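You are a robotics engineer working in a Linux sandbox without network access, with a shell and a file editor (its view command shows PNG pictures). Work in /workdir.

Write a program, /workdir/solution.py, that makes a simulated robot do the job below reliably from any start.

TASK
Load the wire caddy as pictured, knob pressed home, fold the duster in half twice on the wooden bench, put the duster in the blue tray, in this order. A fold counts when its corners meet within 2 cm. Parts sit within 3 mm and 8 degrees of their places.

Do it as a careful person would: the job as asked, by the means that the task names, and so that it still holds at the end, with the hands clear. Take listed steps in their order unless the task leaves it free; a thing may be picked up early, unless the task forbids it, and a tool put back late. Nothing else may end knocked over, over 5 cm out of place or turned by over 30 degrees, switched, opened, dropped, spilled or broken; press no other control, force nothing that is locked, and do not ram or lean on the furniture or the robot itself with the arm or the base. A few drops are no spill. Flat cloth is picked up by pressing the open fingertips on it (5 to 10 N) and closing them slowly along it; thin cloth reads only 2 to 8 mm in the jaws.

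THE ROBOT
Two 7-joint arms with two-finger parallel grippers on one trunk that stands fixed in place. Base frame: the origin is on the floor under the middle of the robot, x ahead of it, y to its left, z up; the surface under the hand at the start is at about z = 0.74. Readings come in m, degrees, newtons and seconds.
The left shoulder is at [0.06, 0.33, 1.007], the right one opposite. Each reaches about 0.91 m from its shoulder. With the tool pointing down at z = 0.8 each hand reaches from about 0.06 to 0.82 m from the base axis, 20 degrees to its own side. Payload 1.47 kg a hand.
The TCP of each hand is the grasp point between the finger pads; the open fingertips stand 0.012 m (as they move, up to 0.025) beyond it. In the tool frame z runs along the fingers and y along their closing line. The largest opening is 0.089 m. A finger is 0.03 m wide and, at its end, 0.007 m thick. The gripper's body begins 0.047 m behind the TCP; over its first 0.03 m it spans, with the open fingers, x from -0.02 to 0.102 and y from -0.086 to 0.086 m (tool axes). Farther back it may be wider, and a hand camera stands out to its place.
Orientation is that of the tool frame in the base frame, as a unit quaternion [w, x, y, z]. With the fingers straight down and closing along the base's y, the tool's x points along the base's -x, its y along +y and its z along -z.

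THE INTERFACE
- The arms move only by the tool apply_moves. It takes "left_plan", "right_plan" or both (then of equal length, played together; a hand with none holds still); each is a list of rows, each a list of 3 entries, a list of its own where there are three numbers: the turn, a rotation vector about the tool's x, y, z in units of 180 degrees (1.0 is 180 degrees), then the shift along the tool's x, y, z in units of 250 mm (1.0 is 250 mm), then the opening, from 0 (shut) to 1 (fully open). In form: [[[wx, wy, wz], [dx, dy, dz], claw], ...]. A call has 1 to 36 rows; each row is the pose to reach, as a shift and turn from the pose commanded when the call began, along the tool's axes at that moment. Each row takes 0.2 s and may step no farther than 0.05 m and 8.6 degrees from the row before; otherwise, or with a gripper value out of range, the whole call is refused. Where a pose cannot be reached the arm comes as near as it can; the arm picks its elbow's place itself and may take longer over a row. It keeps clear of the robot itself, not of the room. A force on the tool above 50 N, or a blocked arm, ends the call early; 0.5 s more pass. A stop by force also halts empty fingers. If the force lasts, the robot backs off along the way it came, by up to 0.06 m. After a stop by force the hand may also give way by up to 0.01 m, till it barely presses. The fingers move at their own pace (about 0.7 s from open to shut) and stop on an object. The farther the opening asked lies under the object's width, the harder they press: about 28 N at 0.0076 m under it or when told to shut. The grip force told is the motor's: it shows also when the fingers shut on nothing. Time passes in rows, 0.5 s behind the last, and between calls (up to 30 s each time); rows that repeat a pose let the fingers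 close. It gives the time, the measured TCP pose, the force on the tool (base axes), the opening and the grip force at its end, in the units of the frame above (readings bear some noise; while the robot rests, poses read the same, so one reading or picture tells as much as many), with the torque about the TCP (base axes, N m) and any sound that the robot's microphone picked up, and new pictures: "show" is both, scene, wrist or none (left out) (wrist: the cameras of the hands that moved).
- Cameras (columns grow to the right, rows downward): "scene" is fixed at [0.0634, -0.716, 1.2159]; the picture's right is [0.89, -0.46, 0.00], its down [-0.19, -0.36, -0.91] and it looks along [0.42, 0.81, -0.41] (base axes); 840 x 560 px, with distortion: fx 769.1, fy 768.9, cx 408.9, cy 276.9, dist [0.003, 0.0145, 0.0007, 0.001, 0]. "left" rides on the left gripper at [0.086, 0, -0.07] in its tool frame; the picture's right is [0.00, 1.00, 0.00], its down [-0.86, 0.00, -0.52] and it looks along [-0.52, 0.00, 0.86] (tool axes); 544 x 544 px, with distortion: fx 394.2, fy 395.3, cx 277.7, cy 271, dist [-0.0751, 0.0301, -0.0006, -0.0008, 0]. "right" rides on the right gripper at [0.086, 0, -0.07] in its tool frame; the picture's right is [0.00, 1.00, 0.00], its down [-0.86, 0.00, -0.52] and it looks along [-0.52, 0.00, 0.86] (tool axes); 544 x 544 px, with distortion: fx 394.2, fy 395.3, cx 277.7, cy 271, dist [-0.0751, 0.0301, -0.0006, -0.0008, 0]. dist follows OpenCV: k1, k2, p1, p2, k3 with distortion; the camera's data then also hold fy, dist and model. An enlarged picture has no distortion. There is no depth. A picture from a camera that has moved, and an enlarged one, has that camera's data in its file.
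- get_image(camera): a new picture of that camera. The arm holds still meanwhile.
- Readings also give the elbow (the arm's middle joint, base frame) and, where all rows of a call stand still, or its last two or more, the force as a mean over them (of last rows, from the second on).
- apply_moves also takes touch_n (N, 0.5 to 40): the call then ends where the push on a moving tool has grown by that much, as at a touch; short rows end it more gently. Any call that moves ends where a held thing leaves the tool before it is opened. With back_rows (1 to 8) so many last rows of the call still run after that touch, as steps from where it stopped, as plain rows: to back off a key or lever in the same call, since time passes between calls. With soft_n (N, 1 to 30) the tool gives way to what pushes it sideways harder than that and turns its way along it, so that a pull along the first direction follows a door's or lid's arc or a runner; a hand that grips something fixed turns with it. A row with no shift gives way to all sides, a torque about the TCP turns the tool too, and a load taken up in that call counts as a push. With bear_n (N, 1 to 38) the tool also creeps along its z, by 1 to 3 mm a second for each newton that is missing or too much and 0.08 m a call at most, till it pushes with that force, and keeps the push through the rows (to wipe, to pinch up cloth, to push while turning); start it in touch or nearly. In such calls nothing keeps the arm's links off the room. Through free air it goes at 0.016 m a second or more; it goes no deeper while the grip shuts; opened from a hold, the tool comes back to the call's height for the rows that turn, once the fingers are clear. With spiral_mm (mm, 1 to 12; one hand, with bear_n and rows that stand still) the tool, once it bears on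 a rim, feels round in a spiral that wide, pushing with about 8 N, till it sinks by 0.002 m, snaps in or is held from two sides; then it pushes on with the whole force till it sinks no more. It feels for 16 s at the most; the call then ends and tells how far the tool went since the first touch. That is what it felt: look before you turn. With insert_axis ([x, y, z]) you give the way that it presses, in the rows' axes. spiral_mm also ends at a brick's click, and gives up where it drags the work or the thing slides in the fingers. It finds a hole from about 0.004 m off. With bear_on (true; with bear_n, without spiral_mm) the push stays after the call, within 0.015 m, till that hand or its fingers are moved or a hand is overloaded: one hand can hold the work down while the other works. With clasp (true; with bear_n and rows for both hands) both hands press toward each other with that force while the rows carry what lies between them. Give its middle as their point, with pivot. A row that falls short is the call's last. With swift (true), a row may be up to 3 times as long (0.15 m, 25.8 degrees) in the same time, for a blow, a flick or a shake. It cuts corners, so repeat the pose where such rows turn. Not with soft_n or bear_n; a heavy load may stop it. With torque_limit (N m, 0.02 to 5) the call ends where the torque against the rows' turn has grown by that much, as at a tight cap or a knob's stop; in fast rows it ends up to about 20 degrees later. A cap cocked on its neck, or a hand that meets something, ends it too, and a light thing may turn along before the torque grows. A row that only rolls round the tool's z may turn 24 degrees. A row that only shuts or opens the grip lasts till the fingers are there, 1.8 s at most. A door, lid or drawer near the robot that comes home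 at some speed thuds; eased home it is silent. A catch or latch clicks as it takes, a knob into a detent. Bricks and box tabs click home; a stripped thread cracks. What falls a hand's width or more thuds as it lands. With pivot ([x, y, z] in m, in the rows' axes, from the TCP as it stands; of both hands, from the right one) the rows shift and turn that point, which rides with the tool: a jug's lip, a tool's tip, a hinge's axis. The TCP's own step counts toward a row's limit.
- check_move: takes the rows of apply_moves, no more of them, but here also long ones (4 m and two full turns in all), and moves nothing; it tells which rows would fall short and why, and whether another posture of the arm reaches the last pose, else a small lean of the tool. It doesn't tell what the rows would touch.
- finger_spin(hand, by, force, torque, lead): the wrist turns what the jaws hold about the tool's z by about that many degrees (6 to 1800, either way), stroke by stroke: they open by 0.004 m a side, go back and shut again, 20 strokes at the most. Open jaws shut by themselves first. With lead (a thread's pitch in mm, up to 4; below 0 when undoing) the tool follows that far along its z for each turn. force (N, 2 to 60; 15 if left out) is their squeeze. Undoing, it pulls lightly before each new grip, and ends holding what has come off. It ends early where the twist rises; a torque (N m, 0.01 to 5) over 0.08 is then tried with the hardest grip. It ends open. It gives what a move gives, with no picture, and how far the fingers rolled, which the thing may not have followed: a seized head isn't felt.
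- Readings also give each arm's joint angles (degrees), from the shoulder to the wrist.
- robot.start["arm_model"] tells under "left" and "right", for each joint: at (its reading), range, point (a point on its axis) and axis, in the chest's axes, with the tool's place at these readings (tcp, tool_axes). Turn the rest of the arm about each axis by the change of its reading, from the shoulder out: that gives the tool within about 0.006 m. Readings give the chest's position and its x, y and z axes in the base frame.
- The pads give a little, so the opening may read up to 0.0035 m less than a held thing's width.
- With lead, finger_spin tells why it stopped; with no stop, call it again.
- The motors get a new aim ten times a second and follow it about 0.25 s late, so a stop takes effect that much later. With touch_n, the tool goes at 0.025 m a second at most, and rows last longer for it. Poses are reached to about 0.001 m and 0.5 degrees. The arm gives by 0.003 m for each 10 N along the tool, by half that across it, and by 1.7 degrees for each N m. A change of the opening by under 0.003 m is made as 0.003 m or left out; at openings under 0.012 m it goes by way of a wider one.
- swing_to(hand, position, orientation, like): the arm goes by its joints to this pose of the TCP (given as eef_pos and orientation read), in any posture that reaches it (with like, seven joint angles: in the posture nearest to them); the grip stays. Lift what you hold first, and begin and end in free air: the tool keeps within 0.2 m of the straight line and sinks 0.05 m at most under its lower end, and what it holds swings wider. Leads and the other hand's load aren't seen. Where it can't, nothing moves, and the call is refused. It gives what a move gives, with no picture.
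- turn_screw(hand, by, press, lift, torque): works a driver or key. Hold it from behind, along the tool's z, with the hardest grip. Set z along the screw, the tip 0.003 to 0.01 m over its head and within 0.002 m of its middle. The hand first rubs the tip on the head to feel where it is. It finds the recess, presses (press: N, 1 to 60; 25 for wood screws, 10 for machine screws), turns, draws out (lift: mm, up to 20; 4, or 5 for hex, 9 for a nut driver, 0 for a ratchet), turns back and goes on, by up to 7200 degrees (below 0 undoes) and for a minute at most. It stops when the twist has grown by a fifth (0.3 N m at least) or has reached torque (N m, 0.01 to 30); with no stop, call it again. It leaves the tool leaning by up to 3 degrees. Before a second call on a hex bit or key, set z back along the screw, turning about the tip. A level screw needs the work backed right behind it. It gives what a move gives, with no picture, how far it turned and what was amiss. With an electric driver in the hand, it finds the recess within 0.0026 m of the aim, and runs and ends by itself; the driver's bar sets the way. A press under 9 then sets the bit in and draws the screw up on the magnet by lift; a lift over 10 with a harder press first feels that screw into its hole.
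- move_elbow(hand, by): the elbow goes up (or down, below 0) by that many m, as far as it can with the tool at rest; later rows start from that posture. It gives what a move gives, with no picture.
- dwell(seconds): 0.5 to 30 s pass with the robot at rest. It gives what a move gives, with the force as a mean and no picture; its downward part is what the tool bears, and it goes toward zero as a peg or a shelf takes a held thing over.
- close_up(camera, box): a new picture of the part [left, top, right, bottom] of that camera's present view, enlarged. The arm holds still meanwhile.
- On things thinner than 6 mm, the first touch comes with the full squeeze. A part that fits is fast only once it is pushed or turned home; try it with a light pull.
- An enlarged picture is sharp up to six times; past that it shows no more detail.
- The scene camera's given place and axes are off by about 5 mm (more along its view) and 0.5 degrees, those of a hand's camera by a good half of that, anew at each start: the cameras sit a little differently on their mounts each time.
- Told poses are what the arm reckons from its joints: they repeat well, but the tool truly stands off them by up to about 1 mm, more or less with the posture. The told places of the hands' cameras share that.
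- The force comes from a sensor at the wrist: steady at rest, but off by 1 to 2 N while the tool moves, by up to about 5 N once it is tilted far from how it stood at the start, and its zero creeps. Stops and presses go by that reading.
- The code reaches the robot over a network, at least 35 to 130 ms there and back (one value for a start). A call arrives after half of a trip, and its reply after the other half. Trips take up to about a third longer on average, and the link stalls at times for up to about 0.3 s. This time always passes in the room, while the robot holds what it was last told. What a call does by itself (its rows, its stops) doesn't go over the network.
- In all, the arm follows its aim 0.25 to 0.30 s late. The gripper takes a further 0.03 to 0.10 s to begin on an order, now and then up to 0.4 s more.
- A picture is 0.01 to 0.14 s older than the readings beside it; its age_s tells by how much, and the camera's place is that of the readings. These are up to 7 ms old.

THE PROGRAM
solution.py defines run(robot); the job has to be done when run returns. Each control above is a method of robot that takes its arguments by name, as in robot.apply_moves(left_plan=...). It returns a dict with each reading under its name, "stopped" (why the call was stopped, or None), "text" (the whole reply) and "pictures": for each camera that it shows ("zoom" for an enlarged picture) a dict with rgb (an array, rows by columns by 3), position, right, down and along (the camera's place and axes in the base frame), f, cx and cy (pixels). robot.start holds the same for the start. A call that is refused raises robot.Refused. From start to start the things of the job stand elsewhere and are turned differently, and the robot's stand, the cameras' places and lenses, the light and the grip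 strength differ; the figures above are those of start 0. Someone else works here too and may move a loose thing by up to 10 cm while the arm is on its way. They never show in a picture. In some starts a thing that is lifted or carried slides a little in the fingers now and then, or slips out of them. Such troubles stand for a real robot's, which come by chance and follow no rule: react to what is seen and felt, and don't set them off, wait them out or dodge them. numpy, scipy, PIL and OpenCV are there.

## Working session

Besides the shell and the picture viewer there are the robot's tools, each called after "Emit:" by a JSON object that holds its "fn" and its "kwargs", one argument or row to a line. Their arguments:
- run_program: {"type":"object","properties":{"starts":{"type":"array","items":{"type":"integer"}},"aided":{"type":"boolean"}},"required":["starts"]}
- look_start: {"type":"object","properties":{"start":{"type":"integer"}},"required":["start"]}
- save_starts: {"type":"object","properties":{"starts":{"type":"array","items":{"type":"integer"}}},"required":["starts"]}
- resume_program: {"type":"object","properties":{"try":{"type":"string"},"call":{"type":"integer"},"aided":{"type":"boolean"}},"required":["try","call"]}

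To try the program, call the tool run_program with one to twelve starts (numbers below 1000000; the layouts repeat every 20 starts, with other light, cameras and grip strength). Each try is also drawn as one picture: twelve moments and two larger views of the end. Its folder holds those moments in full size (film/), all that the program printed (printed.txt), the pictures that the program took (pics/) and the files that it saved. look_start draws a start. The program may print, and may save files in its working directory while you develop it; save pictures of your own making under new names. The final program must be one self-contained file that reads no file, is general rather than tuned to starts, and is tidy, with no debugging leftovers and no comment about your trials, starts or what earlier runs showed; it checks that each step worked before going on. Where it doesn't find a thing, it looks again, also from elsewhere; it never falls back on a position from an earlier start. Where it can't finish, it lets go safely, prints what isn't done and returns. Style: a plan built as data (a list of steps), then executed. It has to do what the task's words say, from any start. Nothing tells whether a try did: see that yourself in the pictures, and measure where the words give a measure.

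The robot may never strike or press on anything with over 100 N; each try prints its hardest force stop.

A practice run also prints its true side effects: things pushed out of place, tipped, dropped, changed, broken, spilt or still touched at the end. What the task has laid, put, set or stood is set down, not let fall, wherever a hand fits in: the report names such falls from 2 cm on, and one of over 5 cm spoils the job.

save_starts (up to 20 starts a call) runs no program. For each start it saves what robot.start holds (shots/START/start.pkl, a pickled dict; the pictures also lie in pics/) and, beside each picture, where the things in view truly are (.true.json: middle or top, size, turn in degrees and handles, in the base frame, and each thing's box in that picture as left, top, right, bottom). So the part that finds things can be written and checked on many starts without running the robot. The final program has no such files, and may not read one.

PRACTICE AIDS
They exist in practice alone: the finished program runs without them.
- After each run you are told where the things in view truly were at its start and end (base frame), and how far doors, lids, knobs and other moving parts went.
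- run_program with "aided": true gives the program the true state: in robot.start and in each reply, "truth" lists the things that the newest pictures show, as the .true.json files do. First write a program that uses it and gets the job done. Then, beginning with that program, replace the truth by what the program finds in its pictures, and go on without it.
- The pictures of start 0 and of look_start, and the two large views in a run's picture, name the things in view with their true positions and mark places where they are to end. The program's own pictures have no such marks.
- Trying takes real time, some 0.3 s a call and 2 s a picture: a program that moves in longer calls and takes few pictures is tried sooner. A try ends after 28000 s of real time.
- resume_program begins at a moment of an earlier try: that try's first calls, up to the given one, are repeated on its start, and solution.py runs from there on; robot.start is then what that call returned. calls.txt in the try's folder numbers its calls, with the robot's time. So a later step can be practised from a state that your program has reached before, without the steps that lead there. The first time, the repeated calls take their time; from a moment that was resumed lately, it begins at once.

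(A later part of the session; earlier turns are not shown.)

```bash
cd /workdir/dev; cat src/10_geometry.py src/20_view.py src/40_rig.py src/70_run.py; ls; cat build.py exp.py
```

```text
"""Loads the wire caddy, folds the duster in half twice and lays it in the blue tray.

Everything is found with the two hand cameras. Lengths are in metres, angles in degrees.
"""
from collections import Counter, namedtuple
from contextlib import suppress

import cv2
import numpy as np
from scipy import ndimage
from scipy.spatial.transform import Rotation

BENCH_Z = 0.740
BOARD_Z = 0.751
BOARD_HALF = np.array([0.135, 0.150])
BOARD_FROM_CADDY = np.array([0.0, 0.105, 0.0])
CADDY_HALF = np.array([0.098, 0.032])
CADDY_DECK = 0.012
POST_PITCH = 0.066
POST_RADIUS = 0.004
POST_TOPS = {1: 0.0755, 0: 0.085, -1: 0.0755}
REEL_RADIUS, REEL_HEIGHT = 0.022, 0.024
KNOB_RADIUS, KNOB_HEIGHT = 0.010, 0.017
BAR_HALF = np.array([0.080, 0.011, 0.007])

SHOULDERS = {"left": np.array([0.06, 0.33]), "right": np.array([0.06, -0.33])}
FULL_WIDTH = 0.0888
FINGER_HALF = 0.014
CAMERA_AT = np.array([0.0864, 0.0, -0.0704])
CAMERA_AXES = np.array([[0, 1, 0], [-0.85594, 0, -0.51707], [-0.51707, 0, 0.85594]]).T
DOWN = np.diag([-1.0, 1.0, -1.0])
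X, Y, Z = np.eye(3)


class Setback(Exception):
    """One attempt at a step did not work; the step may be tried again."""


class Undone(Setback):
    """What the step before should have left is not there; that step has to be done again."""


# ---------------------------------------------------------------- geometry

class Pose:
    """A frame: its origin and its axes (as columns)."""

    def __init__(self, at, axes=np.eye(3)):
        self.at = np.array(at, float)
        self.axes = np.array(axes, float)

    def out(self, points):
        return np.asarray(points) @ self.axes.T + self.at

    def into(self, points):
        return (np.asarray(points) - self.at) @ self.axes

    def __mul__(self, inner):
        return Pose(self.out(inner.at), self.axes @ inner.axes)

    def inverse(self):
        return Pose(self.into(np.zeros(3)), self.axes.T)

    def moved(self, shift):
        return Pose(self.at + shift, self.axes)

    def at_height(self, z):
        return Pose([self.at[0], self.at[1], z], self.axes)

    @property
    def tilt(self):
        return np.degrees(np.arccos(np.clip(self.axes[2, 2], -1, 1)))


def turn(vector):
    """The rotation matrix of a rotation vector in degrees."""
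    return Rotation.from_rotvec(np.radians(vector)).as_matrix()


def turn_vector(matrix):
    return np.degrees(Rotation.from_matrix(matrix).as_rotvec())


def unit(vector):
    return vector / (np.linalg.norm(vector, axis=-1, keepdims=True) + 1e-12)


def length(vector):
    return np.linalg.norm(vector, axis=-1)


def wrap(angle):
    return (angle + 180) % 360 - 180


def heading(vector):
    return np.degrees(np.arctan2(vector[1], vector[0]))


def toward(angle):
    return np.array([np.cos(np.radians(angle)), np.sin(np.radians(angle)), 0.0])


def point(xy, z):
    return np.array([xy[0], xy[1], z])


def lean_of(axis):
    """The shortest rotation vector that takes the vertical into this axis."""
    if length(axis[:2]) < 1e-9:
        return X * (0 if axis[2] > 0 else 180)
    return unit(np.cross(Z, axis)) * np.degrees(np.arccos(np.clip(axis[2], -1, 1)))


def tool_axes(yaw, lean=np.zeros(3)):
    """Fingers down, the camera on the side opposite to the heading yaw, then leaned."""
    return turn(lean) @ turn(Z * yaw) @ DOWN


def yaw_and_lean(axes):
    lean = lean_of(-axes[:, 2])
    return heading(-(turn(-lean) @ axes)[:, 0]), lean


def tip_reach(width):
    """How far the fingertips stand beyond the TCP at this opening."""
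    return np.interp(width, [0, 0.008, 0.022, 0.0448, 0.0668, 0.0888],
                     [0.0242, 0.025, 0.025, 0.0237, 0.0194, 0.0122])


def box_corners(low, high):
    return np.array([[x, y, z] for x in (low[0], high[0]) for y in (low[1], high[1]) for z in (low[2], high[2])])


def box_distance(points, low, high):
    """Distance of points from a box, below zero inside it."""
    beyond = np.maximum(np.subtract(low, points), np.subtract(points, high))
    return length(np.maximum(beyond, 0)) + np.minimum(beyond.max(-1), 0)


def finger_boxes(width):
    """The fingers and their links, as boxes in the tool frame."""
    gap, tip = width / 2, tip_reach(width)
    boxes = []
    for y0, y1, half, z0, z1 in ((gap, gap + 0.011, FINGER_HALF, tip - 0.040, tip),
                                 (gap - 0.003, gap + 0.024, 0.017, tip - 0.075, tip - 0.038)):
        boxes += [((-half, y0, z0), (half, y1, z1)), ((-half, -y1, z0), (half, -y0, z1))]
    return boxes


# ---------------------------------------------------------------- pictures

BENCH_CHROMA = np.array([0.28, 0.0])


def chroma_of(rgb):
    """Warmth and greenness of each pixel; shade changes neither."""
    r, g, b = np.moveaxis(np.log(rgb + 2.0), -1, 0)
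    return np.stack([r - b, g - (r + b) / 2], -1)


def white_balance(rgb):
    """Channel gains that give the bench, the commonest brownish thing in view, its usual colour."""
    pixels = cv2.blur(rgb.astype(np.float32), (5, 5))[::4, ::4].reshape(-1, 3)
    pixels = pixels[(pixels[:, 1] > 50) & (pixels[:, 1] < 150)]
    chroma, centre = chroma_of(pixels), BENCH_CHROMA
    near = np.ones(len(pixels), bool)
    for radius in (0.25, 0.2, 0.12, 0.08, 0.06):
        closer = length(chroma - centre) < radius
        if closer.sum() > 50:
            near, centre = closer, np.median(chroma[closer], 0)
    warm, green = BENCH_CHROMA - centre
    gain = np.exp([warm / 2, green, -warm / 2])
    return (gain * 88 / np.median(pixels[near, 1] * gain[1])).astype(np.float32)


def sample(image, uv):
    flat = np.asarray(uv, np.float32).reshape(-1, uv.shape[-2], 2)
    values = cv2.remap(image, flat[..., 0], flat[..., 1], cv2.INTER_LINEAR, borderValue=0)
    return values.reshape(uv.shape[:-1] + image.shape[2:])


class View:
    """A hand camera's picture, with the camera's place and the fingers masked out."""

    def __init__(self, picture, tool, mount, width, gain, board=None):
        self.tool, self.camera, self.board = tool, tool * mount, board
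        self.focal = np.array([picture["f"], picture["fy"]])
        self.centre = np.array([picture["cx"], picture["cy"]])
        self.distortion = np.array(picture["dist"], float)
        self.rgb = cv2.GaussianBlur(picture["rgb"].astype(np.float32) * gain, (0, 0), 0.7)
        smooth = cv2.GaussianBlur(self.rgb, (0, 0), 1.0)
        self.hue, self.saturation, self.value = cv2.split(cv2.cvtColor(smooth, cv2.COLOR_RGB2HSV))
        self.warmth, self.greenness = np.moveaxis(chroma_of(smooth), -1, 0)
        relative = np.log(smooth + 15)
        across, down = (cv2.Sobel(relative, cv2.CV_32F, *order) / 8 for order in ((1, 0), (0, 1)))
        self.grain = np.dstack([(across ** 2 - down ** 2).sum(2), (2 * across * down).sum(2)])
        self.free = np.zeros(self.hue.shape, np.float32)
        self.free[4:-4, 4:-4] = 1
        if width is not None:
            for low, high in finger_boxes(width):
                self.hide(tool.out(box_corners(np.subtract(low, 0.0008), np.add(high, 0.0008))))

    def hide(self, points):
        cv2.fillConvexPoly(self.free, cv2.convexHull(np.int32(self.project(points))), 0)

    def project(self, points):
        local = self.camera.into(points)
        xy = np.clip(local[..., :2] / np.maximum(local[..., 2:], 1e-3), -1.5, 1.5)
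        x, y, r = xy[..., 0], xy[..., 1], (xy ** 2).sum(-1)
        k1, k2, p1, p2, k3 = self.distortion
        radial = 1 + r * (k1 + r * (k2 + r * k3))
        return self.centre + self.focal * np.stack([x * radial + 2 * p1 * x * y + p2 * (r + 2 * x * x),
                                                    y * radial + 2 * p2 * x * y + p1 * (r + 2 * y * y)], -1)

    def on_plane(self, uv, z):
        """Where the rays through these pixels meet the level plane at height z."""
        flat = ((np.asarray(uv, float) - self.centre) / self.focal).reshape(-1, 1, 2)
        xy = cv2.undistortPoints(flat, np.eye(3), self.distortion).reshape(np.shape(uv))
        rays = np.concatenate([xy, np.ones_like(xy[..., :1])], -1) @ self.camera.axes.T
        return self.camera.at + rays * (z - self.camera.at[2]) / np.minimum(rays[..., 2:], -1e-3)

    def sees(self, points):
        """Which points are in the picture, and behind neither the fingers nor the board's edge."""
        seen = sample(self.free, self.project(points)) > 0.5
        if self.board is None:
            return seen
        eye, points = self.board.into(self.camera.at), self.board.into(points)
        crossing = eye + (points - eye) * eye[2] / (eye[2] - points[:, 2:])
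        return seen & ((points[:, 2] > -0.002) | np.any(abs(crossing[:, :2]) > BOARD_HALF, 1))

    def coloured(self, hue, spread, saturation, value=25):
        return ((abs(wrap(self.hue - hue)) < spread) & (self.saturation > saturation) & (self.value > value))


class Map:
    """A square piece of a level plane as one view shows it; rows run along x, columns along y."""

    def __init__(self, view, middle, half, z, cell):
        self.cell, self.z = cell, z
        self.origin = np.array(middle[:2]) - half
        steps = np.arange(0, 2 * half, cell)
        self.points = np.stack(np.broadcast_arrays(self.origin[0] + steps[:, None], self.origin[1] + steps, z), -1)
        self.uv = view.project(self.points)
        self.seen = sample(view.free, self.uv) > 0.5

    def of(self, image):
        return sample(image.astype(np.float32), self.uv) * self.seen

    def disc(self, radius):
        size = 2 * int(round(radius / self.cell)) + 1
        return cv2.getStructuringElement(cv2.MORPH_ELLIPSE, (size, size))

    def patches(self, mask, thinnest=0.0, gaps=0.0):
        """The outlines of the mask's connected patches, as xy points, the largest first."""
        mask = cv2.morphologyEx(np.uint8(mask), cv2.MORPH_CLOSE, self.disc(gaps / 2))
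        mask = cv2.morphologyEx(mask, cv2.MORPH_OPEN, self.disc(thinnest / 2))
        found = cv2.findContours(mask, cv2.RETR_EXTERNAL, cv2.CHAIN_APPROX_NONE)[0]
        return [self.origin + outline[:, 0, ::-1] * self.cell
                for outline in sorted(found, key=cv2.contourArea, reverse=True) if len(outline) > 8]


def area_of(outline):
    return cv2.contourArea(np.float32(outline))


def rectangle_of(outline):
    """Middle, heading of the long side, and (long, short) size of the smallest rectangle round xy points."""
    middle, size, angle = cv2.minAreaRect(np.float32(outline * 1000))
    return np.array(middle) / 1000, angle + 90 * (size[1] > size[0]), np.array(sorted(size)[::-1]) / 1000


# ---------------------------------------------------------------- fitting known shapes to edges
# A shape is a function of the eye's place in the shape's own frame. It gives the edges that
# show from there, as an array of (point, direction) pairs.

def line_edge(start, end, count):
    start, end = np.array(start, float), np.array(end, float)
    return np.stack([np.linspace(start, end, count), np.tile(unit(end - start), (count, 1))], 1)


def ring_edge(centre, radius, count):
    angles = np.arange(count) * 2 * np.pi / count
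    spokes = np.stack([np.cos(angles), np.sin(angles), 0 * angles], 1)
    return np.stack([centre + radius * spokes, np.cross(Z, spokes)], 1)


def hole_edge(centre, radius):
    return ring_edge(centre, radius, 14) * [[1], [-1]]


def rim_edge(z, radius, count, eye, whole):
    """A drum's rim: all of it, or the arc on the eye's side."""
    ring = ring_edge(Z * z, radius, count)
    return ring if whole else ring[ring[:, 0, :2] @ eye[:2] > radius ** 2]


def flank_edges(centre, radius, low, high, count, eye):
    side = unit(np.cross(Z, eye - centre)) * radius
    return [line_edge(centre + side + Z * high, centre + side + Z * low, count),
            line_edge(centre - side + Z * low, centre - side + Z * high, count)]


def face_edges(half, z, counts, margin):
    (x, y), (nx, ny) = half[:2], counts
    return [line_edge((s * (margin - x), -s * y, z), (s * (x - margin), -s * y, z), nx) for s in (1, -1)] + \
           [line_edge((s * x, s * (margin - y), z), (s * x, s * (y - margin), z), ny) for s in (1, -1)]


def reel_shape(eye):
    edges = []
    for z in (REEL_HEIGHT / 2, -REEL_HEIGHT / 2):
        facing = eye[2] / z > 1
        edges.append(rim_edge(z, REEL_RADIUS, 48 if facing else 36, eye, facing))
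        if facing:
            edges.append(hole_edge(Z * z, 0.0045))
    return np.concatenate(edges)


def knob_shape(eye):
    half, bevel = KNOB_HEIGHT / 2, 0.0014
    edges = flank_edges(np.zeros(3), KNOB_RADIUS, 0.002 - half, half - 0.003, 6, eye)
    edges.append(rim_edge(-half, KNOB_RADIUS, 28, eye, eye[2] < -half))
    flat = ring_edge(Z * half, KNOB_RADIUS - bevel, 28)
    if unit(eye)[2] > 0.6:
        edges.append(flat)
    elif eye[2] > half:
        edges += [flat[flat[:, 0, :2] @ eye[:2] < 0], rim_edge(half - bevel, KNOB_RADIUS, 28, eye, False)]
    else:
        edges.append(rim_edge(half - bevel, KNOB_RADIUS, 28, eye, False))
    if unit(eye)[2] < -0.3:
        edges.append(hole_edge(Z * -half, 0.0038))
    return np.concatenate(edges)


def bar_shape(eye):
    holes = [hole_edge(point((k * POST_PITCH, 0), BAR_HALF[2]), 0.0044) for k in (-1, 0, 1)]
    return np.concatenate(face_edges(BAR_HALF, BAR_HALF[2], (24, 6), 0.003) + holes)


def caddy_shape(eye):
    edges = face_edges(CADDY_HALF, CADDY_DECK, (24, 10), 0.006)
    for post, top in POST_TOPS.items():
        edges += flank_edges(X * post * POST_PITCH, POST_RADIUS, CADDY_DECK + 0.015, top - 0.006, 10, eye)
    return np.concatenate(edges)


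def finger_shape(eye):
    """The open fingers' outline, about the camera's nominal place."""
    y = FULL_WIDTH / 2
    edges = np.concatenate([line_edge((0.011, y, 0.01012), (-0.010, y, 0.01012), 12),
                            line_edge((-0.01396, y, 0.007), (-0.01396, y, -0.028), 18),
                            line_edge((0.01339, y + 0.0065, 0.01245), (0.01339, y + 0.0035, 0.01245), 3),
                            line_edge((0.01339, y + 0.0092, 0.0005), (0.01339, y + 0.0092, 0.0105), 6),
                            line_edge((0.01339, y + 0.01019, -0.019), (0.01339, y + 0.01019, -0.006), 7)])
    return np.concatenate([edges, edges * [[1, -1, 1], [-1, 1, -1]]]) - [CAMERA_AT, np.zeros(3)]


def edges_in(view, shape, pose):
    """A shape's edge points that the view shows: own coordinates, pixels and normals."""
    edges = shape(pose.into(view.camera.at))
    uv = view.project(pose.out(edges[:, 0]))
    along = unit(view.project(pose.out(edges[:, 0] + 1e-4 * edges[:, 1])) - uv)
    seen = view.sees(pose.out(edges[:, 0]))
    return edges[seen, 0], uv[seen], along[seen, ::-1] * [-1, 1], seen.mean()


def edge_match(view, uv, normals):
    """From 0 to 1: how well the picture's edges run through these pixels, square to the normals."""
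    doubled = np.stack([normals[:, 0] ** 2 - normals[:, 1] ** 2, 2 * normals[:, 0] * normals[:, 1]], -1)
    grain = sample(view.grain, uv)
    strength = np.sqrt(length(grain))
    aligned = np.maximum((unit(grain) * doubled).sum(-1), 0) ** 4
    return (aligned * strength / (strength + 0.025)).mean(-1)
< truncated lines 375-430 >
...)
        step = np.zeros(7)
        for scale in (reach / 2, reach / 4, 0.6):
            weighted = slope.T * trust / (1 + ((offset - slope @ step) / scale) ** 2) / 0.8 ** 2
            step = np.linalg.solve(weighted @ slope + np.eye(7), weighted @ offset - state)
        state = state + step
    return changed(state)


def find_mount(pictures):
    """The camera's true place on the gripper, from how it shows the open fingers."""
    nominal = Pose(CAMERA_AT, CAMERA_AXES)
    brightest = np.max([picture["rgb"].max(2) for picture in pictures], 0)
    view = View(dict(pictures[0], rgb=np.dstack([brightest] * 3)), Pose(np.zeros(3)), nominal, None, 1.0)
    shifts = np.stack(np.meshgrid(*[np.arange(-36, 37, 2.0)] * 2), -1).reshape(-1, 1, 2)
    best, seed = -1, None
    for depth in np.arange(-0.009, 0.0091, 0.0015):
        pose = Pose(CAMERA_AT + CAMERA_AXES[:, 2] * depth)
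        _, uv, normals, _ = edges_in(view, finger_shape, pose)
        outside, inside = (sample(view.value, uv + shifts + side * normals) for side in (2.5, -2.5))
        contrast = np.clip((outside - inside) / (inside + 10), 0, 0.6).mean(1)
        if contrast.max() > best:
            distance = nominal.into(pose.out(finger_shape(None)[:, 0]))[:, 2].mean()
            best = contrast.max()
            seed = pose.moved(CAMERA_AXES[:, :2] @ (shifts[contrast.argmax(), 0] * distance / view.focal))
    fingers = fit_shape([view], finger_shape, seed, [0.003] * 3, [0.15] * 3)
    return Pose(CAMERA_AT) * fingers.inverse() * nominal


# ---------------------------------------------------------------- the arms

ROW_STEP, ROW_TURN, CALL_ROWS = 0.045, 8.0, 36
SHOULDER_Z, ARM_LENGTH = 1.007, 0.648
POSTURES = {"left": [0, -20, 0, 118, 0, 82, 90], "right": [0, -20, 0, 118, 0, 82, 0]}
PARKED = {"left": Pose([0.33, 0.47, 1.02], tool_axes(-150)), "right": Pose([0.33, -0.47, 1.02], tool_axes(-190))}


def wrist_yaw(side, pose):
    """The pose's yaw, counted so that the wrist's stop does not lie between any two yaws."""
    middle = heading(pose.at[:2] - SHOULDERS[side]) - 180
    return middle + wrap(yaw_and_lean(pose.axes)[0] - middle)


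def wrist_free(side, pose, limit=152):
    return abs(wrist_yaw(side, pose) - heading(pose.at[:2] - SHOULDERS[side]) + 180) < limit


def along_fingers(pose, distance):
    return pose.moved(pose.axes[:, 2] * distance)


def wrist_span(side, pose):
    """From the shoulder to the wrist's middle, which stands off the tool's axis toward the shoulder."""
    shoulder = along_fingers(pose, -0.247).into(point(SHOULDERS[side], SHOULDER_Z))
    return np.hypot(shoulder[2], length(shoulder[:2]) - 0.076)


def strain(side, pose):
    """How far the wrist would lie too near to the shoulder or too far from it."""
    span = wrist_span(side, pose)
    return max(0.0, 0.135 - span, span - (ARM_LENGTH - 0.010))


def in_reach(side, pose):
    """The pose, drawn level toward the shoulder as far as the arm's length demands."""
    excess = max(0.0, wrist_span(side, pose) - (ARM_LENGTH - 0.005))
    return pose.moved(1.05 * excess * unit(point(SHOULDERS[side] - pose.at[:2], 0)))


def between(side, start, end, share):
    leans = [yaw_and_lean(pose.axes)[1] for pose in (start, end)]
    yaws = [wrist_yaw(side, pose) for pose in (start, end)]
    return Pose(start.at + share * (end.at - start.at),
                tool_axes(yaws[0] + share * (yaws[1] - yaws[0]), leans[0] + share * (leans[1] - leans[0])))


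def rows_needed(side, start, end, step):
    swept = np.hypot(wrist_yaw(side, end) - wrist_yaw(side, start),
                     length(yaw_and_lean(end.axes)[1] - yaw_and_lean(start.axes)[1]))
    count = max(1, int(np.ceil(max(length(end.at - start.at) / step, swept / ROW_TURN))))
    while True:
        axes = [between(side, start, end, k / count).axes for k in range(count + 1)]
        if all(length(turn_vector(a.T @ b)) < ROW_TURN + 0.3 for a, b in zip(axes, axes[1:])):
            return count
        count += 1


def camera_over(target, distance, yaw, slant=0.0):
    """The tool pose from which the hand's camera looks at the target, slanted from the vertical."""
    axes = turn(Z * yaw) @ turn(Y * (31.2 - slant)) @ DOWN
    return Pose(np.array(target) - axes @ (CAMERA_AXES[:, 2] * distance + CAMERA_AT), axes)


class Rig:
    """The two arms and their cameras, commanded by poses in the base frame."""

    def __init__(self, robot):
        self.robot, self.state = robot, robot.start
        self.opening = {side: FULL_WIDTH for side in SHOULDERS}
        self.mounts, self.gains = {}, {}
        self.sounds = ""

    def pose(self, side):
        w, x, y, z = self.state[side + "_orientation"]
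        return Pose(self.state[side + "_eef_pos"], Rotation.from_quat([x, y, z, w]).as_matrix())

    def width(self, side):
        return self.state[side + "_gripper_width"]

    def force(self, side):
        return np.array(self.state[side + "_ft_force"])

    def row(self, side, pose, opening):
        shift = self.pose(side).inverse() * pose
        return [(turn_vector(shift.axes) / 180).tolist(), (shift.at / 0.25).tolist(),
                float(np.clip(opening / FULL_WIDTH, 0, 1))]

    def apply(self, plans, options):
        self.state = self.robot.apply_moves(**plans, **options)
        self.sounds += str(self.state.get("heard", ""))

    def rows_through(self, ways, step):
        """Each hand's poses row by row, and for each row the number of the waypoint it leads to."""
        tracks, leads = {side: [self.pose(side)] for side in ways}, []
        for index, goals in enumerate(zip(*([in_reach(side, goal) for goal in way] for side, way in ways.items()))):
            count = max(rows_needed(side, tracks[side][-1], goal, step) for side, goal in zip(ways, goals))
            for side, goal in zip(ways, goals):
                start = tracks[side][-1]
                tracks[side] += [between(side, start, goal, k / count) for k in range(1, count + 1)]
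            leads += [index] * count
        return {side: track[1:] for side, track in tracks.items()}, leads

    def play(self, ways, step=ROW_STEP, **options):
        """Moves the hands together through their waypoints. True if nothing stopped them."""
        for _ in range(6):
            tracks, leads = self.rows_through(ways, step)
            plans = {side + "_plan": [self.row(side, pose, self.opening[side]) for pose in track[:CALL_ROWS]]
                     for side, track in tracks.items()}
            self.apply(plans, options)
            if self.state["stopped"] or len(leads) <= CALL_ROWS:
                break
            ways = {side: way[leads[CALL_ROWS]:] for side, way in ways.items()}
        return not self.state["stopped"]

    def move(self, side, *way, **options):
        return self.play({side: way}, **options)

    def is_at(self, side, goal, within=0.004):
        pose = self.pose(side)
        return length(pose.at - goal.at) < within and length(turn_vector(pose.axes.T @ goal.axes)) < within * 750

    def way_over(self, side, goal, height):
        """Waypoints that go up to the height, across, and down to the goal."""
        here = self.pose(side)
        return ([here.at_height(height)] * bool(here.at[2] < height - 0.002)
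                + [goal.at_height(height)] * bool(goal.at[2] < height - 0.002) + [goal])

    def travel(self, side, goal, height, within=0.004):
        if not self.move(side, *self.way_over(side, goal, height)):
            raise Setback(f"the {side} hand was stopped on its way ({self.state['stopped']})")
        if not self.is_at(side, goal, within):
            self.move(side, goal)
            if not self.is_at(side, goal, within):
                raise Setback(f"the {side} hand does not reach {np.round(goal.at, 2)}")

    def reaches(self, side, *way):
        track = self.rows_through({side: way}, 0.2)[0][side]
        rows = [self.row(side, pose, self.opening[side]) for pose in track[::-1][::1 + len(track) // CALL_ROWS][::-1]]
        return "fall short" not in self.robot.check_move(**{side + "_plan": rows})["text"]

    def swing(self, side, goal):
        """Brings the arm to the goal in its usual posture."""
        x, y, z, w = Rotation.from_matrix(goal.axes).as_quat().tolist()
        try:
            self.state = self.robot.swing_to(hand=side, position=goal.at.tolist(), orientation=[w, x, y, z],
                                             like=POSTURES[side])
        except self.robot.Refused:
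            self.move(side, goal)

    def fingers(self, openings, shifts=None, **options):
        """Runs the fingers through lists of openings, the hands still or shifted by as many vectors."""
        shifts = shifts or {side: np.zeros((len(widths), 3)) for side, widths in openings.items()}
        plans = {side + "_plan": [self.row(side, self.pose(side).moved(shift), width)
                                  for width, shift in zip(widths, shifts[side])] for side, widths in openings.items()}
        self.opening.update({side: widths[-1] for side, widths in openings.items()})
        self.apply(plans, options)

    def picture(self, side):
        """A new picture; it is taken again while the camera's exposure still burns out the colours."""
        for _ in range(3):
            picture = self.robot.get_image(camera=side)["pictures"][side]
            if ((picture["rgb"].max(2) > 252) & (picture["rgb"].min(2) < 170)).mean() < 0.07:
                break
        return picture

    def calibrate(self, side):
        """Learns the camera's mount and colour cast; the hand is open and looks at the bench."""
        picture = self.picture(side)
        self.mounts[side] = find_mount([picture, self.robot.start["pictures"][side]])
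        self.gains[side] = white_balance(picture["rgb"])

    def look(self, side, holding=False, board=None):
        picture = self.picture(side)
        told = np.array([picture["right"], picture["down"], picture["along"]]).T
        tool = Pose(self.pose(side).at, Rotation.from_matrix(told @ CAMERA_AXES.T).as_matrix())
        return View(picture, tool, self.mounts[side], None if holding else self.width(side), self.gains[side], board)


# ---------------------------------------------------------------- the plan

Step = namedtuple("Step", "title worker action arguments attempts")
RED_END, MIDDLE, PLAIN_END = 1, 0, -1

PLAN = [
    Step("find the caddy", "loader", "find_jig", (), 2),
    Step("red reel at the red end", "loader", "load", ("red reel", RED_END, 0.0), 6),
    Step("black reel in the middle", "loader", "load", ("black reel", MIDDLE, 0.0), 6),
    Step("blue reel at the plain end", "loader", "load", ("blue reel", PLAIN_END, 0.0), 6),
    Step("yellow reel on the red one", "loader", "load", ("yellow reel", RED_END, REEL_HEIGHT), 6),
    Step("green reel on the black one", "loader", "load", ("green reel", MIDDLE, REEL_HEIGHT), 6),
    Step("orange reel on the blue one", "loader", "load", ("orange reel", PLAIN_END, REEL_HEIGHT), 6),
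    Step("top bar over the posts", "loader", "load", ("top bar", MIDDLE, 2 * REEL_HEIGHT), 6),
    Step("knob on the middle post", "loader", "load", ("knob", MIDDLE, 2 * REEL_HEIGHT + Bar.height), 6),
    Step("knob pressed home", "loader", "press_knob", (), 3),
    Step("duster spread flat", "folder", "spread", (), 6),
    Step("duster folded once", "folder", "fold_once", (), 9),
    Step("duster folded twice", "folder", "fold_twice", (), 7),
    Step("duster in the tray", "folder", "put_in_tray", (), 5),
    Step("duster seen folded in the tray, hands clear", "folder", "check_tray", (), 3),
]


def get_ready(rig):
    """Brings both arms into their usual postures, looking down, and calibrates their cameras."""
    for side, xy in (("right", (0.52, -0.33)), ("left", BENCH_LOOKOUTS[0])):
        rig.swing(side, camera_over(point(xy, BOARD_Z), 0.48, -90 if side == "left" else -180, 8))
        rig.calibrate(side)


def attempt(step, worker, refusal):
    """Tries a step once. Gives None if it has worked, or else what went wrong, with the hands free again."""
    try:
        getattr(worker, step.action)(*step.arguments)
        return None
    except (Setback, refusal) as setback:
        with suppress(Setback, refusal):
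            worker.recover()
        return setback


def run(robot):
    rig = Rig(robot)
    get_ready(rig)
    loader = Loader(rig)
    workers = {"loader": loader, "folder": Folder(rig, loader)}
    index, setbacks = 0, Counter()
    while index < len(PLAN):
        step = PLAN[index]
        setback = attempt(step, workers[step.worker], robot.Refused)
        if setback is None:
            index += 1
            continue
        setbacks[step] += 1
        index -= isinstance(setback, Undone)
        if setbacks[step] >= step.attempts:
            print(f"Stopped, because {setback}. Not done: " + "; ".join(rest.title for rest in PLAN[index:]) + ".")
            return
    print("The caddy is loaded, and the duster lies folded in the tray.")
ba.pkl
ba.py
build.py
data.py
exp.py
exp_fold2.py
exp_fold2b.py
fing.pkl
fingers_fit.py
fingers_fit2.py
hook.py
lg.py
lib0.py
pk.py
sol.py
src
t1.py
t10.py
t11.py
t12.py
t13.py
t14.py
t2.py
t3.py
t4.py
t5.py
t6.py
t7.py
t8.py
t9.py
v0.py
vw.py
x_f2.py
x_scoop.py
import glob,sys
src=''.join(open(f).read() for f in sorted(glob.glob('/workdir/dev/src/*.py'))).rstrip()+'\n'
open('/workdir/dev/sol.py','w').write(src)
if __name__=='__main__' and len(sys.argv)>1 and sys.argv[1] in('dev','final'):
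    extra=''.join('\n'+a+'\n' for a in sys.argv[2:])
    open('/workdir/solution.py','w').write(src+(open('/workdir/dev/hook.py').read()+extra if sys.argv[1]=='dev' else ''))
import sys,pickle,glob,re,numpy as np
# usage: exp.py <run dir> <script>  -> solution.py that resumes with that run's calibration
exec(open('/workdir/dev/build.py').read().split("if __name__")[0])
M=pickle.load(open(glob.glob('/workdir/runs/'+sys.argv[1])[0]+'/views.pkl','rb'))
cal={m['side']:([np.array(x).tolist() for x in m['mount']],m['gain'].tolist()) for m in M}
c=re.findall(r'caddy \(([-\d.]+) ([-\d.]+) ([-\d.]+) h([-\d.]+)',open(glob.glob('/workdir/runs/'+sys.argv[1])[0]+'/log.txt').read())[-1]
pre=f'''
def setup(robot):
    rig=Rig(robot)
    for s,(m,g) in {cal!r}.items(): rig.mounts[s]=Pose(*m); rig.gains[s]=np.float32(g)
    loader=Loader(rig); loader.jig=Jig(Pose(np.array({[float(x) for x in c[:3]]})/1000,turn(Z*{c[3]})))
    return rig,loader,Folder(rig,loader)
def truth(name='duster'):
    return ([t for t in _S['truth'] or [] if t['name']==name]+[None])[0]
def say(tag):
    d=truth()
    if d is None: print(tag,'unseen'); return
    c=np.array(d['own_corners']); print(tag,np.int32(np.round(c*1000)).tolist(),'spread %.0f 2d %.0f'%(1000*length(c[:,None]-c).max(),1000*length((c[:,None]-c)[...,:2]).max()),d['lies_open'],d['top_z'])
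'''
open('/workdir/solution.py','w').write(src+open('/workdir/dev/hook.py').read()+pre+open(sys.argv[2]).read()+''.join('\n'+a+'\n' for a in sys.argv[3:]))
```

```bash
cd /workdir/dev; cat hook.py; cat x_scoop.py; cat x_f2.py; cat lg.py pk.py vw.py; ls /workdir/runs | tail -30
```

```text
# ======== DEV HOOK ========
import pickle as _pk, time as _tm, functools as _ft, traceback as _tb
_S = {'n': 0, 'rig': None, 'truth': None, 'views': [], 't0': _tm.time()}
def _log(*a):
    t = _S['rig'].state['time_s'] if _S['rig'] else 0
    open('log.txt', 'a').write('%6.1f ' % t + ' '.join(_fmt(x) for x in a) + '\n')
def _fmt(x):
    if isinstance(x, Pose):
        if x.axes[2, 2] < 0:
            y, l = yaw_and_lean(x.axes); return '<%.1f %.1f %.1f y%.0f l%.1f,%.1f>' % (*(x.at * 1000), y, l[0], l[1])
        l = lean_of(x.axes[:, 2]); return '(%.1f %.1f %.1f h%.1f l%.1f,%.1f)' % (*(x.at * 1000), heading(x.axes[:, 0]), l[0], l[1])
    if isinstance(x, View): return 'V%d' % x.n
    if isinstance(x, np.ndarray): return str(np.round(x, 4).tolist()) if x.size < 14 else 'arr%s' % (x.shape,)
    if isinstance(x, (float, np.floating)): return '%.4g' % x
    if isinstance(x, (list, tuple)): return '[' + ' '.join(_fmt(y) for y in x[:8]) + ']'
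    if isinstance(x, (Jig, Loader, Rig, Folder)): return ''
    if isinstance(x, Cloth): return 'Cloth %s size %s sides %s area %.4f cr %.3f' % (_fmt(x.frame), np.round(x.size * 1000), np.round(x.sides().ravel() * 1000), x.area, x.creased)
    if isinstance(x, (Drum, Bar)): return x.colour
    return str(x)
def _wrap(cls, name, args=True):
    f = getattr(cls, name) if cls else globals()[name]
    @_ft.wraps(f)
    def g(*a, **k):
        try: r = f(*a, **k)
        except Setback as e:
            if not getattr(e, 'seen', 0): _log('!!', name, 'SETBACK', e); e.seen = 1
            raise
        _log(name, *(a if args else [x for x in a[1:2] if not isinstance(x, Cloth)]), '->', r); return r
    setattr(cls, name, g) if cls else globals().__setitem__(name, g)
_init = Rig.__init__
def _i(self, robot): _init(self, _Proxy(robot)); _S['rig'] = self
Rig.__init__ = _i
class _Proxy:
    def __init__(self, robot): self._r = robot
    def __getattr__(self, k): return getattr(self._r, k)
    def get_image(self, camera):
        r = self._r.get_image(camera=camera); _S['n'] += 1; _S['truth'] = r.get('truth'); _S['pic'] = r['pictures'][camera]; return r
_look = Rig.look
def _l(self, side, holding=False, board=None):
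    v = _look(self, side, holding, board); v.n = _S['n']; m = self.mounts[side]
    _S['views'].append(dict(n=v.n, side=side, pic={k: x for k, x in _S['pic'].items() if k != 'rgb'}, tool=(v.tool.at, v.tool.axes), mount=(m.at, m.axes),
        width=None if holding else self.width(side), gain=self.gains[side], truth=_S['truth'], t=self.state['time_s']))
    _pk.dump(_S['views'], open('views.pkl', 'wb'))
    d = [t for t in _S['truth'] or [] if t['name'] == 'duster']
    if d and _S.get('cloth'): _log('  V%d' % v.n, side, 'TRUE', [[round(c * 1000) for c in p] for p in d[0]['own_corners']].__repr__(), d[0]['lies_open'], d[0]['top_z'])
    return v
Rig.look = _l
def _report(tag, self, sides, k):
    s = self.state
    _log('  ', tag, *[x for h in sides for x in (h[0], self.pose(h), 'F%s w%.1f' % (s[h + '_ft_force'], s[h + '_gripper_width'] * 1000))], k or '',
         (s['stopped'] or '')[:90], *[key[:40] + ':' + str(s[key])[:110] for key in s if 'reach' in key or 'sound' in key or 'spiral' in key or 'heard' in key])
_play = Rig.play
def _p(self, ways, step=ROW_STEP, **k):
    r = _play(self, ways, step, **k); _report('mv', self, ways, k)
    for h in ways:
        if r and not self.is_at(h, ways[h][-1], 0.003): _log('     OFF', h, ways[h][-1], self.state[h + '_joint angles'], self.state['text'][-200:] if 0 else '')
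    return r
Rig.play = _p
_fing = Rig.fingers
def _f(self, o, *a, **k):
    _fing(self, o, *a, **k); _report('fg', self, o, k)
    if 'spiral_mm' in k: _log(self.state['text'][:400].replace('\n', ' | '))
Rig.fingers = _f
for _c, _n in ((Drum, 'find'), (Bar, 'find')):
    def _mk(f):
        def g(self, view, *a):
            r = f(self, view, *a); msg = ''
            if r is not None:
                T = [t for t in _S['truth'] or [] if t['name'] in ('wire reel', 'knob', 'top bar')]
                if T:
                    t = min(T, key=lambda t: length(r.at - t['centre'])); msg = 'err %s tilt %s' % (np.round((r.at - t['centre']) * 1000, 1), t['tilt'])
                msg += ' r%.2f' % rate(view, self.shape, r)
            _log('find', self, view, r, msg); return r
        return g
    setattr(_c, _n, _mk(getattr(_c, _n)))
for _n in ('best_grip', 'measure_hold', 'rise_over', 'lower_onto', 'take', 'set_down', 'load', 'press_knob', 'find_jig', 'put_on'): _wrap(Loader, _n, False)
_wrap(None, 'find_caddy'); _wrap(None, 'find_mount', False); _wrap(Rig, 'reaches')
_mc = Loader.measure_caddy
def _m(self): _mc(self); _log('caddy', self.jig.caddy, [t['centre'] for t in _S['truth'] or [] if t['name'] == 'wire caddy'])
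Loader.measure_caddy = _m
for _n in ('corner_grip', 'see', 'lay_out', 'drag', 'come_down', 'pinch', 'fold_over', 'fold_once', 'fold_twice', 'put_in_tray', 'spread', 'scoop', 'check_tray'):
    if _n != 'spot': _wrap(Folder, _n, False)
_wrap(None, 'find_tray', False); _wrap(Cloth, 'is_block', True); _wrap(Cloth, 'shows_in', False)
_es = Folder.edge_shift
def _e(*a): r = _es(*a); _log('edge_shift', a[1], r); return r
Folder.edge_shift = staticmethod(_e)
_co = attempt
def attempt(step, worker, refusal):
    _S['cloth'] = step.worker != 'loader'
    _log('=== STEP', step.title, 'real %.0f' % (_tm.time() - _S['t0']))
    r = _co(step, worker, refusal)
    if r: _log('!! FAILED', repr(r))
    return r
_run = run
def run(robot):
    try: _run(robot)
    except Exception:
        _log('!! CRASH', _tb.format_exc()); raise
    _log('=== END real %.0f' % (_tm.time() - _S['t0']))
def jaws(edge,inward,yaw,outer,inner):
    """outer, inner: (u,z) of the fingertips' inner corners"""
    d=np.subtract(inner,outer); w=length(d); tilt=np.degrees(np.arctan2(d[1],d[0])); m=np.add(inner,outer)/2
    return by_tips(point(edge+inward*m[0],BENCH_Z+m[1]),yaw,inward,tilt,w),w,tilt
def scoop(rig,side,edge,inward,yaw,bite,h,gap,t1,rest=0.0):
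    def st(u):
        z=0.002
        for _ in range(4): z=0.007*np.sin(np.arctan2(h-z,bite-u))+rest
        return jaws(edge,inward,yaw,(u,z),(bite,h))
    h0,w0,t0=st(-gap); rig.opening[side]=w0
    rig.move(side,*rig.way_over(side,h0.moved(Z*.03),.86))
    rig.move(side,h0,step=.005,touch_n=12)
    f0=rig.force(side)
    uend=bite-(h-0.007*np.sin(np.radians(t1)))/np.tan(np.radians(t1))
    S=[st(u) for u in np.linspace(-gap,uend,12)[1:]]
    rig.apply({side+'_plan':[rig.row(side,p,w) for p,w,t in S]},{})
    f1=rig.force(side); rig.look(side)
    rig.fingers({side:[0.008,0,0]})
    print('t0 %.0f w0 %.0f F'%(t0,w0*1000),f0,f1,rig.force(side),'w %.1f'%(rig.width(side)*1000))
    rig.look(side)
def cycle(rig,f,side,way,bite,h,gap,t1,dx=-0.012):
    cloth=f.see(3); say('before')
    f.park('left' if side=='right' else 'right')
    ahead,left=cloth.frame.axes[:,0],cloth.frame.axes[:,1]; inward=left*way
    edge=cloth.rim(-inward,cloth.frame.at+ahead*dx)
    scoop(rig,side,edge,inward,heading(-ahead),bite,h,gap,t1)
    s=rig.pose(side)
    rig.move(side,s.moved(inward*.03+Z*.07),s.moved(inward*.04+Z*.14),step=.025)
    rig.look(side); say('hang w%.1f'%(rig.width(side)*1000))
    o=lambda y,z: by_tips(np.array([.45,.05+way*y,BENCH_Z+z]),-180,Y*way,t1)
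    rig.move(side,o(.06,.135),step=.025)
    rig.move(side,o(.06,.10),o(-.02,.025),o(-.035,.014),step=.012)
    f.release([side],.045); f.last_seen=np.array([.45,.05,0])
def run(robot):
    rig,l,f=setup(robot); f.tray=Pose([.5086,-.215,TRAY_FLOOR]); f.last_seen=np.array([.42,.04,0])
    for c in CYCLES:
        print(c); cycle(rig,f,*c)
    f.see(3); say('end')
def run(robot):
    rig,l,f=setup(robot); f.tray=Pose([.5086,-.215,TRAY_FLOOR]); f.last_seen=np.array([.40,.11,0]); _S['cloth']=1
    hold=Folder.holding
    def h(self,sides,least=0.002):
        rig.look(sides[0]); say('w%.1f'%(rig.width(sides[0])*1000))
    Folder.holding=h
    f.fold_twice(); c=f.see(3); say('end'); print(_fmt(c))
import sys,glob,re
pat=sys.argv[2] if len(sys.argv)>2 else '.'
for d in sorted(glob.glob('/workdir/runs/'+sys.argv[1]+'*')):
    print('#####',d.split('/')[-1])
    try:
        for l in open(d+'/log.txt'):
            if re.search(pat,l): print(l.rstrip()[:230])
    except FileNotFoundError: print(open(d+'/printed.txt').read()[-1500:])
from t10 import *
import re,sys
# montage of the views logged between two patterns
ims=[];labs=[]
for d in sorted(sum((glob.glob('/workdir/runs/'+p) for p in sys.argv[1].split(',')),[])):
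    run=os.path.basename(d); V=views(run); L=open(d+'/log.txt').read().split('\n')
    idx=[i for i,l in enumerate(L) if re.search(sys.argv[2],l)]
    if not idx: continue
    ns=[int(m[1]) for l in L[idx[0]:] for m in [re.search(r' V(\d+) \w+ TRUE',l)] if m][:int(sys.argv[3])]
    for n in ns:
        v=V[n]; T=[t for t in v.truth if t['name']=='duster'][0]; c=np.array(T['own_corners'])
        if v.camera.at[2]>1.1:
            cl=find_cloth(v,c.mean(0),.755)[0]
            if cl is None: continue
            h=0.09 if cl.size.max()<0.17 else 0.18
            P=Map(v,cl.frame.at,h,0.755,h/150)
            im=np.uint8(np.clip(sample(v.rgb,P.uv)[...,::-1],0,255)).copy()
            for p in c:
                q=v.on_plane(v.project(p),0.755); cv2.circle(im,tuple(np.int32((q[:2]-P.origin)/P.cell)[::-1].tolist()),2,(0,0,255),-1)
            im=np.ascontiguousarray(im[::-1,::-1][:300,:300])
        else: im=cv2.resize(show(v),(300,300))
        ims.append(im); labs.append(f'{run[-2:]} V{n}')
mont(ims,6,'/workdir/tmp/a.png',1,labs)
from data import *
import os
def views(d):
    d=glob.glob('/workdir/runs/'+d)[0]
    M=pickle.load(open(d+'/views.pkl','rb'))
    fs=sorted((f for f in glob.glob(d+'/pics/*.png') if not os.path.basename(f).startswith('000')),key=lambda f:int(os.path.basename(f).split('_')[0]))
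    off=len(fs)-M[-1]['n']
    class L(dict):
        def __missing__(s,n):
            m=[m for m in M if m['n']==n][0]
            v=View(dict(m['pic'],rgb=cv2.imread(fs[n-1+off])[:,:,::-1]),Pose(*m['tool']),Pose(*m['mount']),m['width'],m['gain']); v.truth=m['truth']; v.n=n; v.meta=m; s[n]=v; return v
    l=L(); l.ns=[m['n'] for m in M]; return l
if __name__=='__main__':
    V=views(sys.argv[1]); ns=[int(x) for x in sys.argv[3:]] or V.ns; sc=float(sys.argv[2])
    mont([show(V[n]) for n in ns],int(1800/(544*sc)),'/workdir/tmp/a.png',sc,ns)
008_start0
009_start0
010_start0
011_start20
011_start21
012_start20
012_start22
012_start35
013_start22
014_start40
014_start41
014_start43
014_start44
014_start45
014_start46
014_start47
014_start50
015_start22
016_start62
016_start67
016_start68
016_start69
016_start70
016_start71
016_start73
016_start74
016_start75
016_start76
016_start77
016_start79
```

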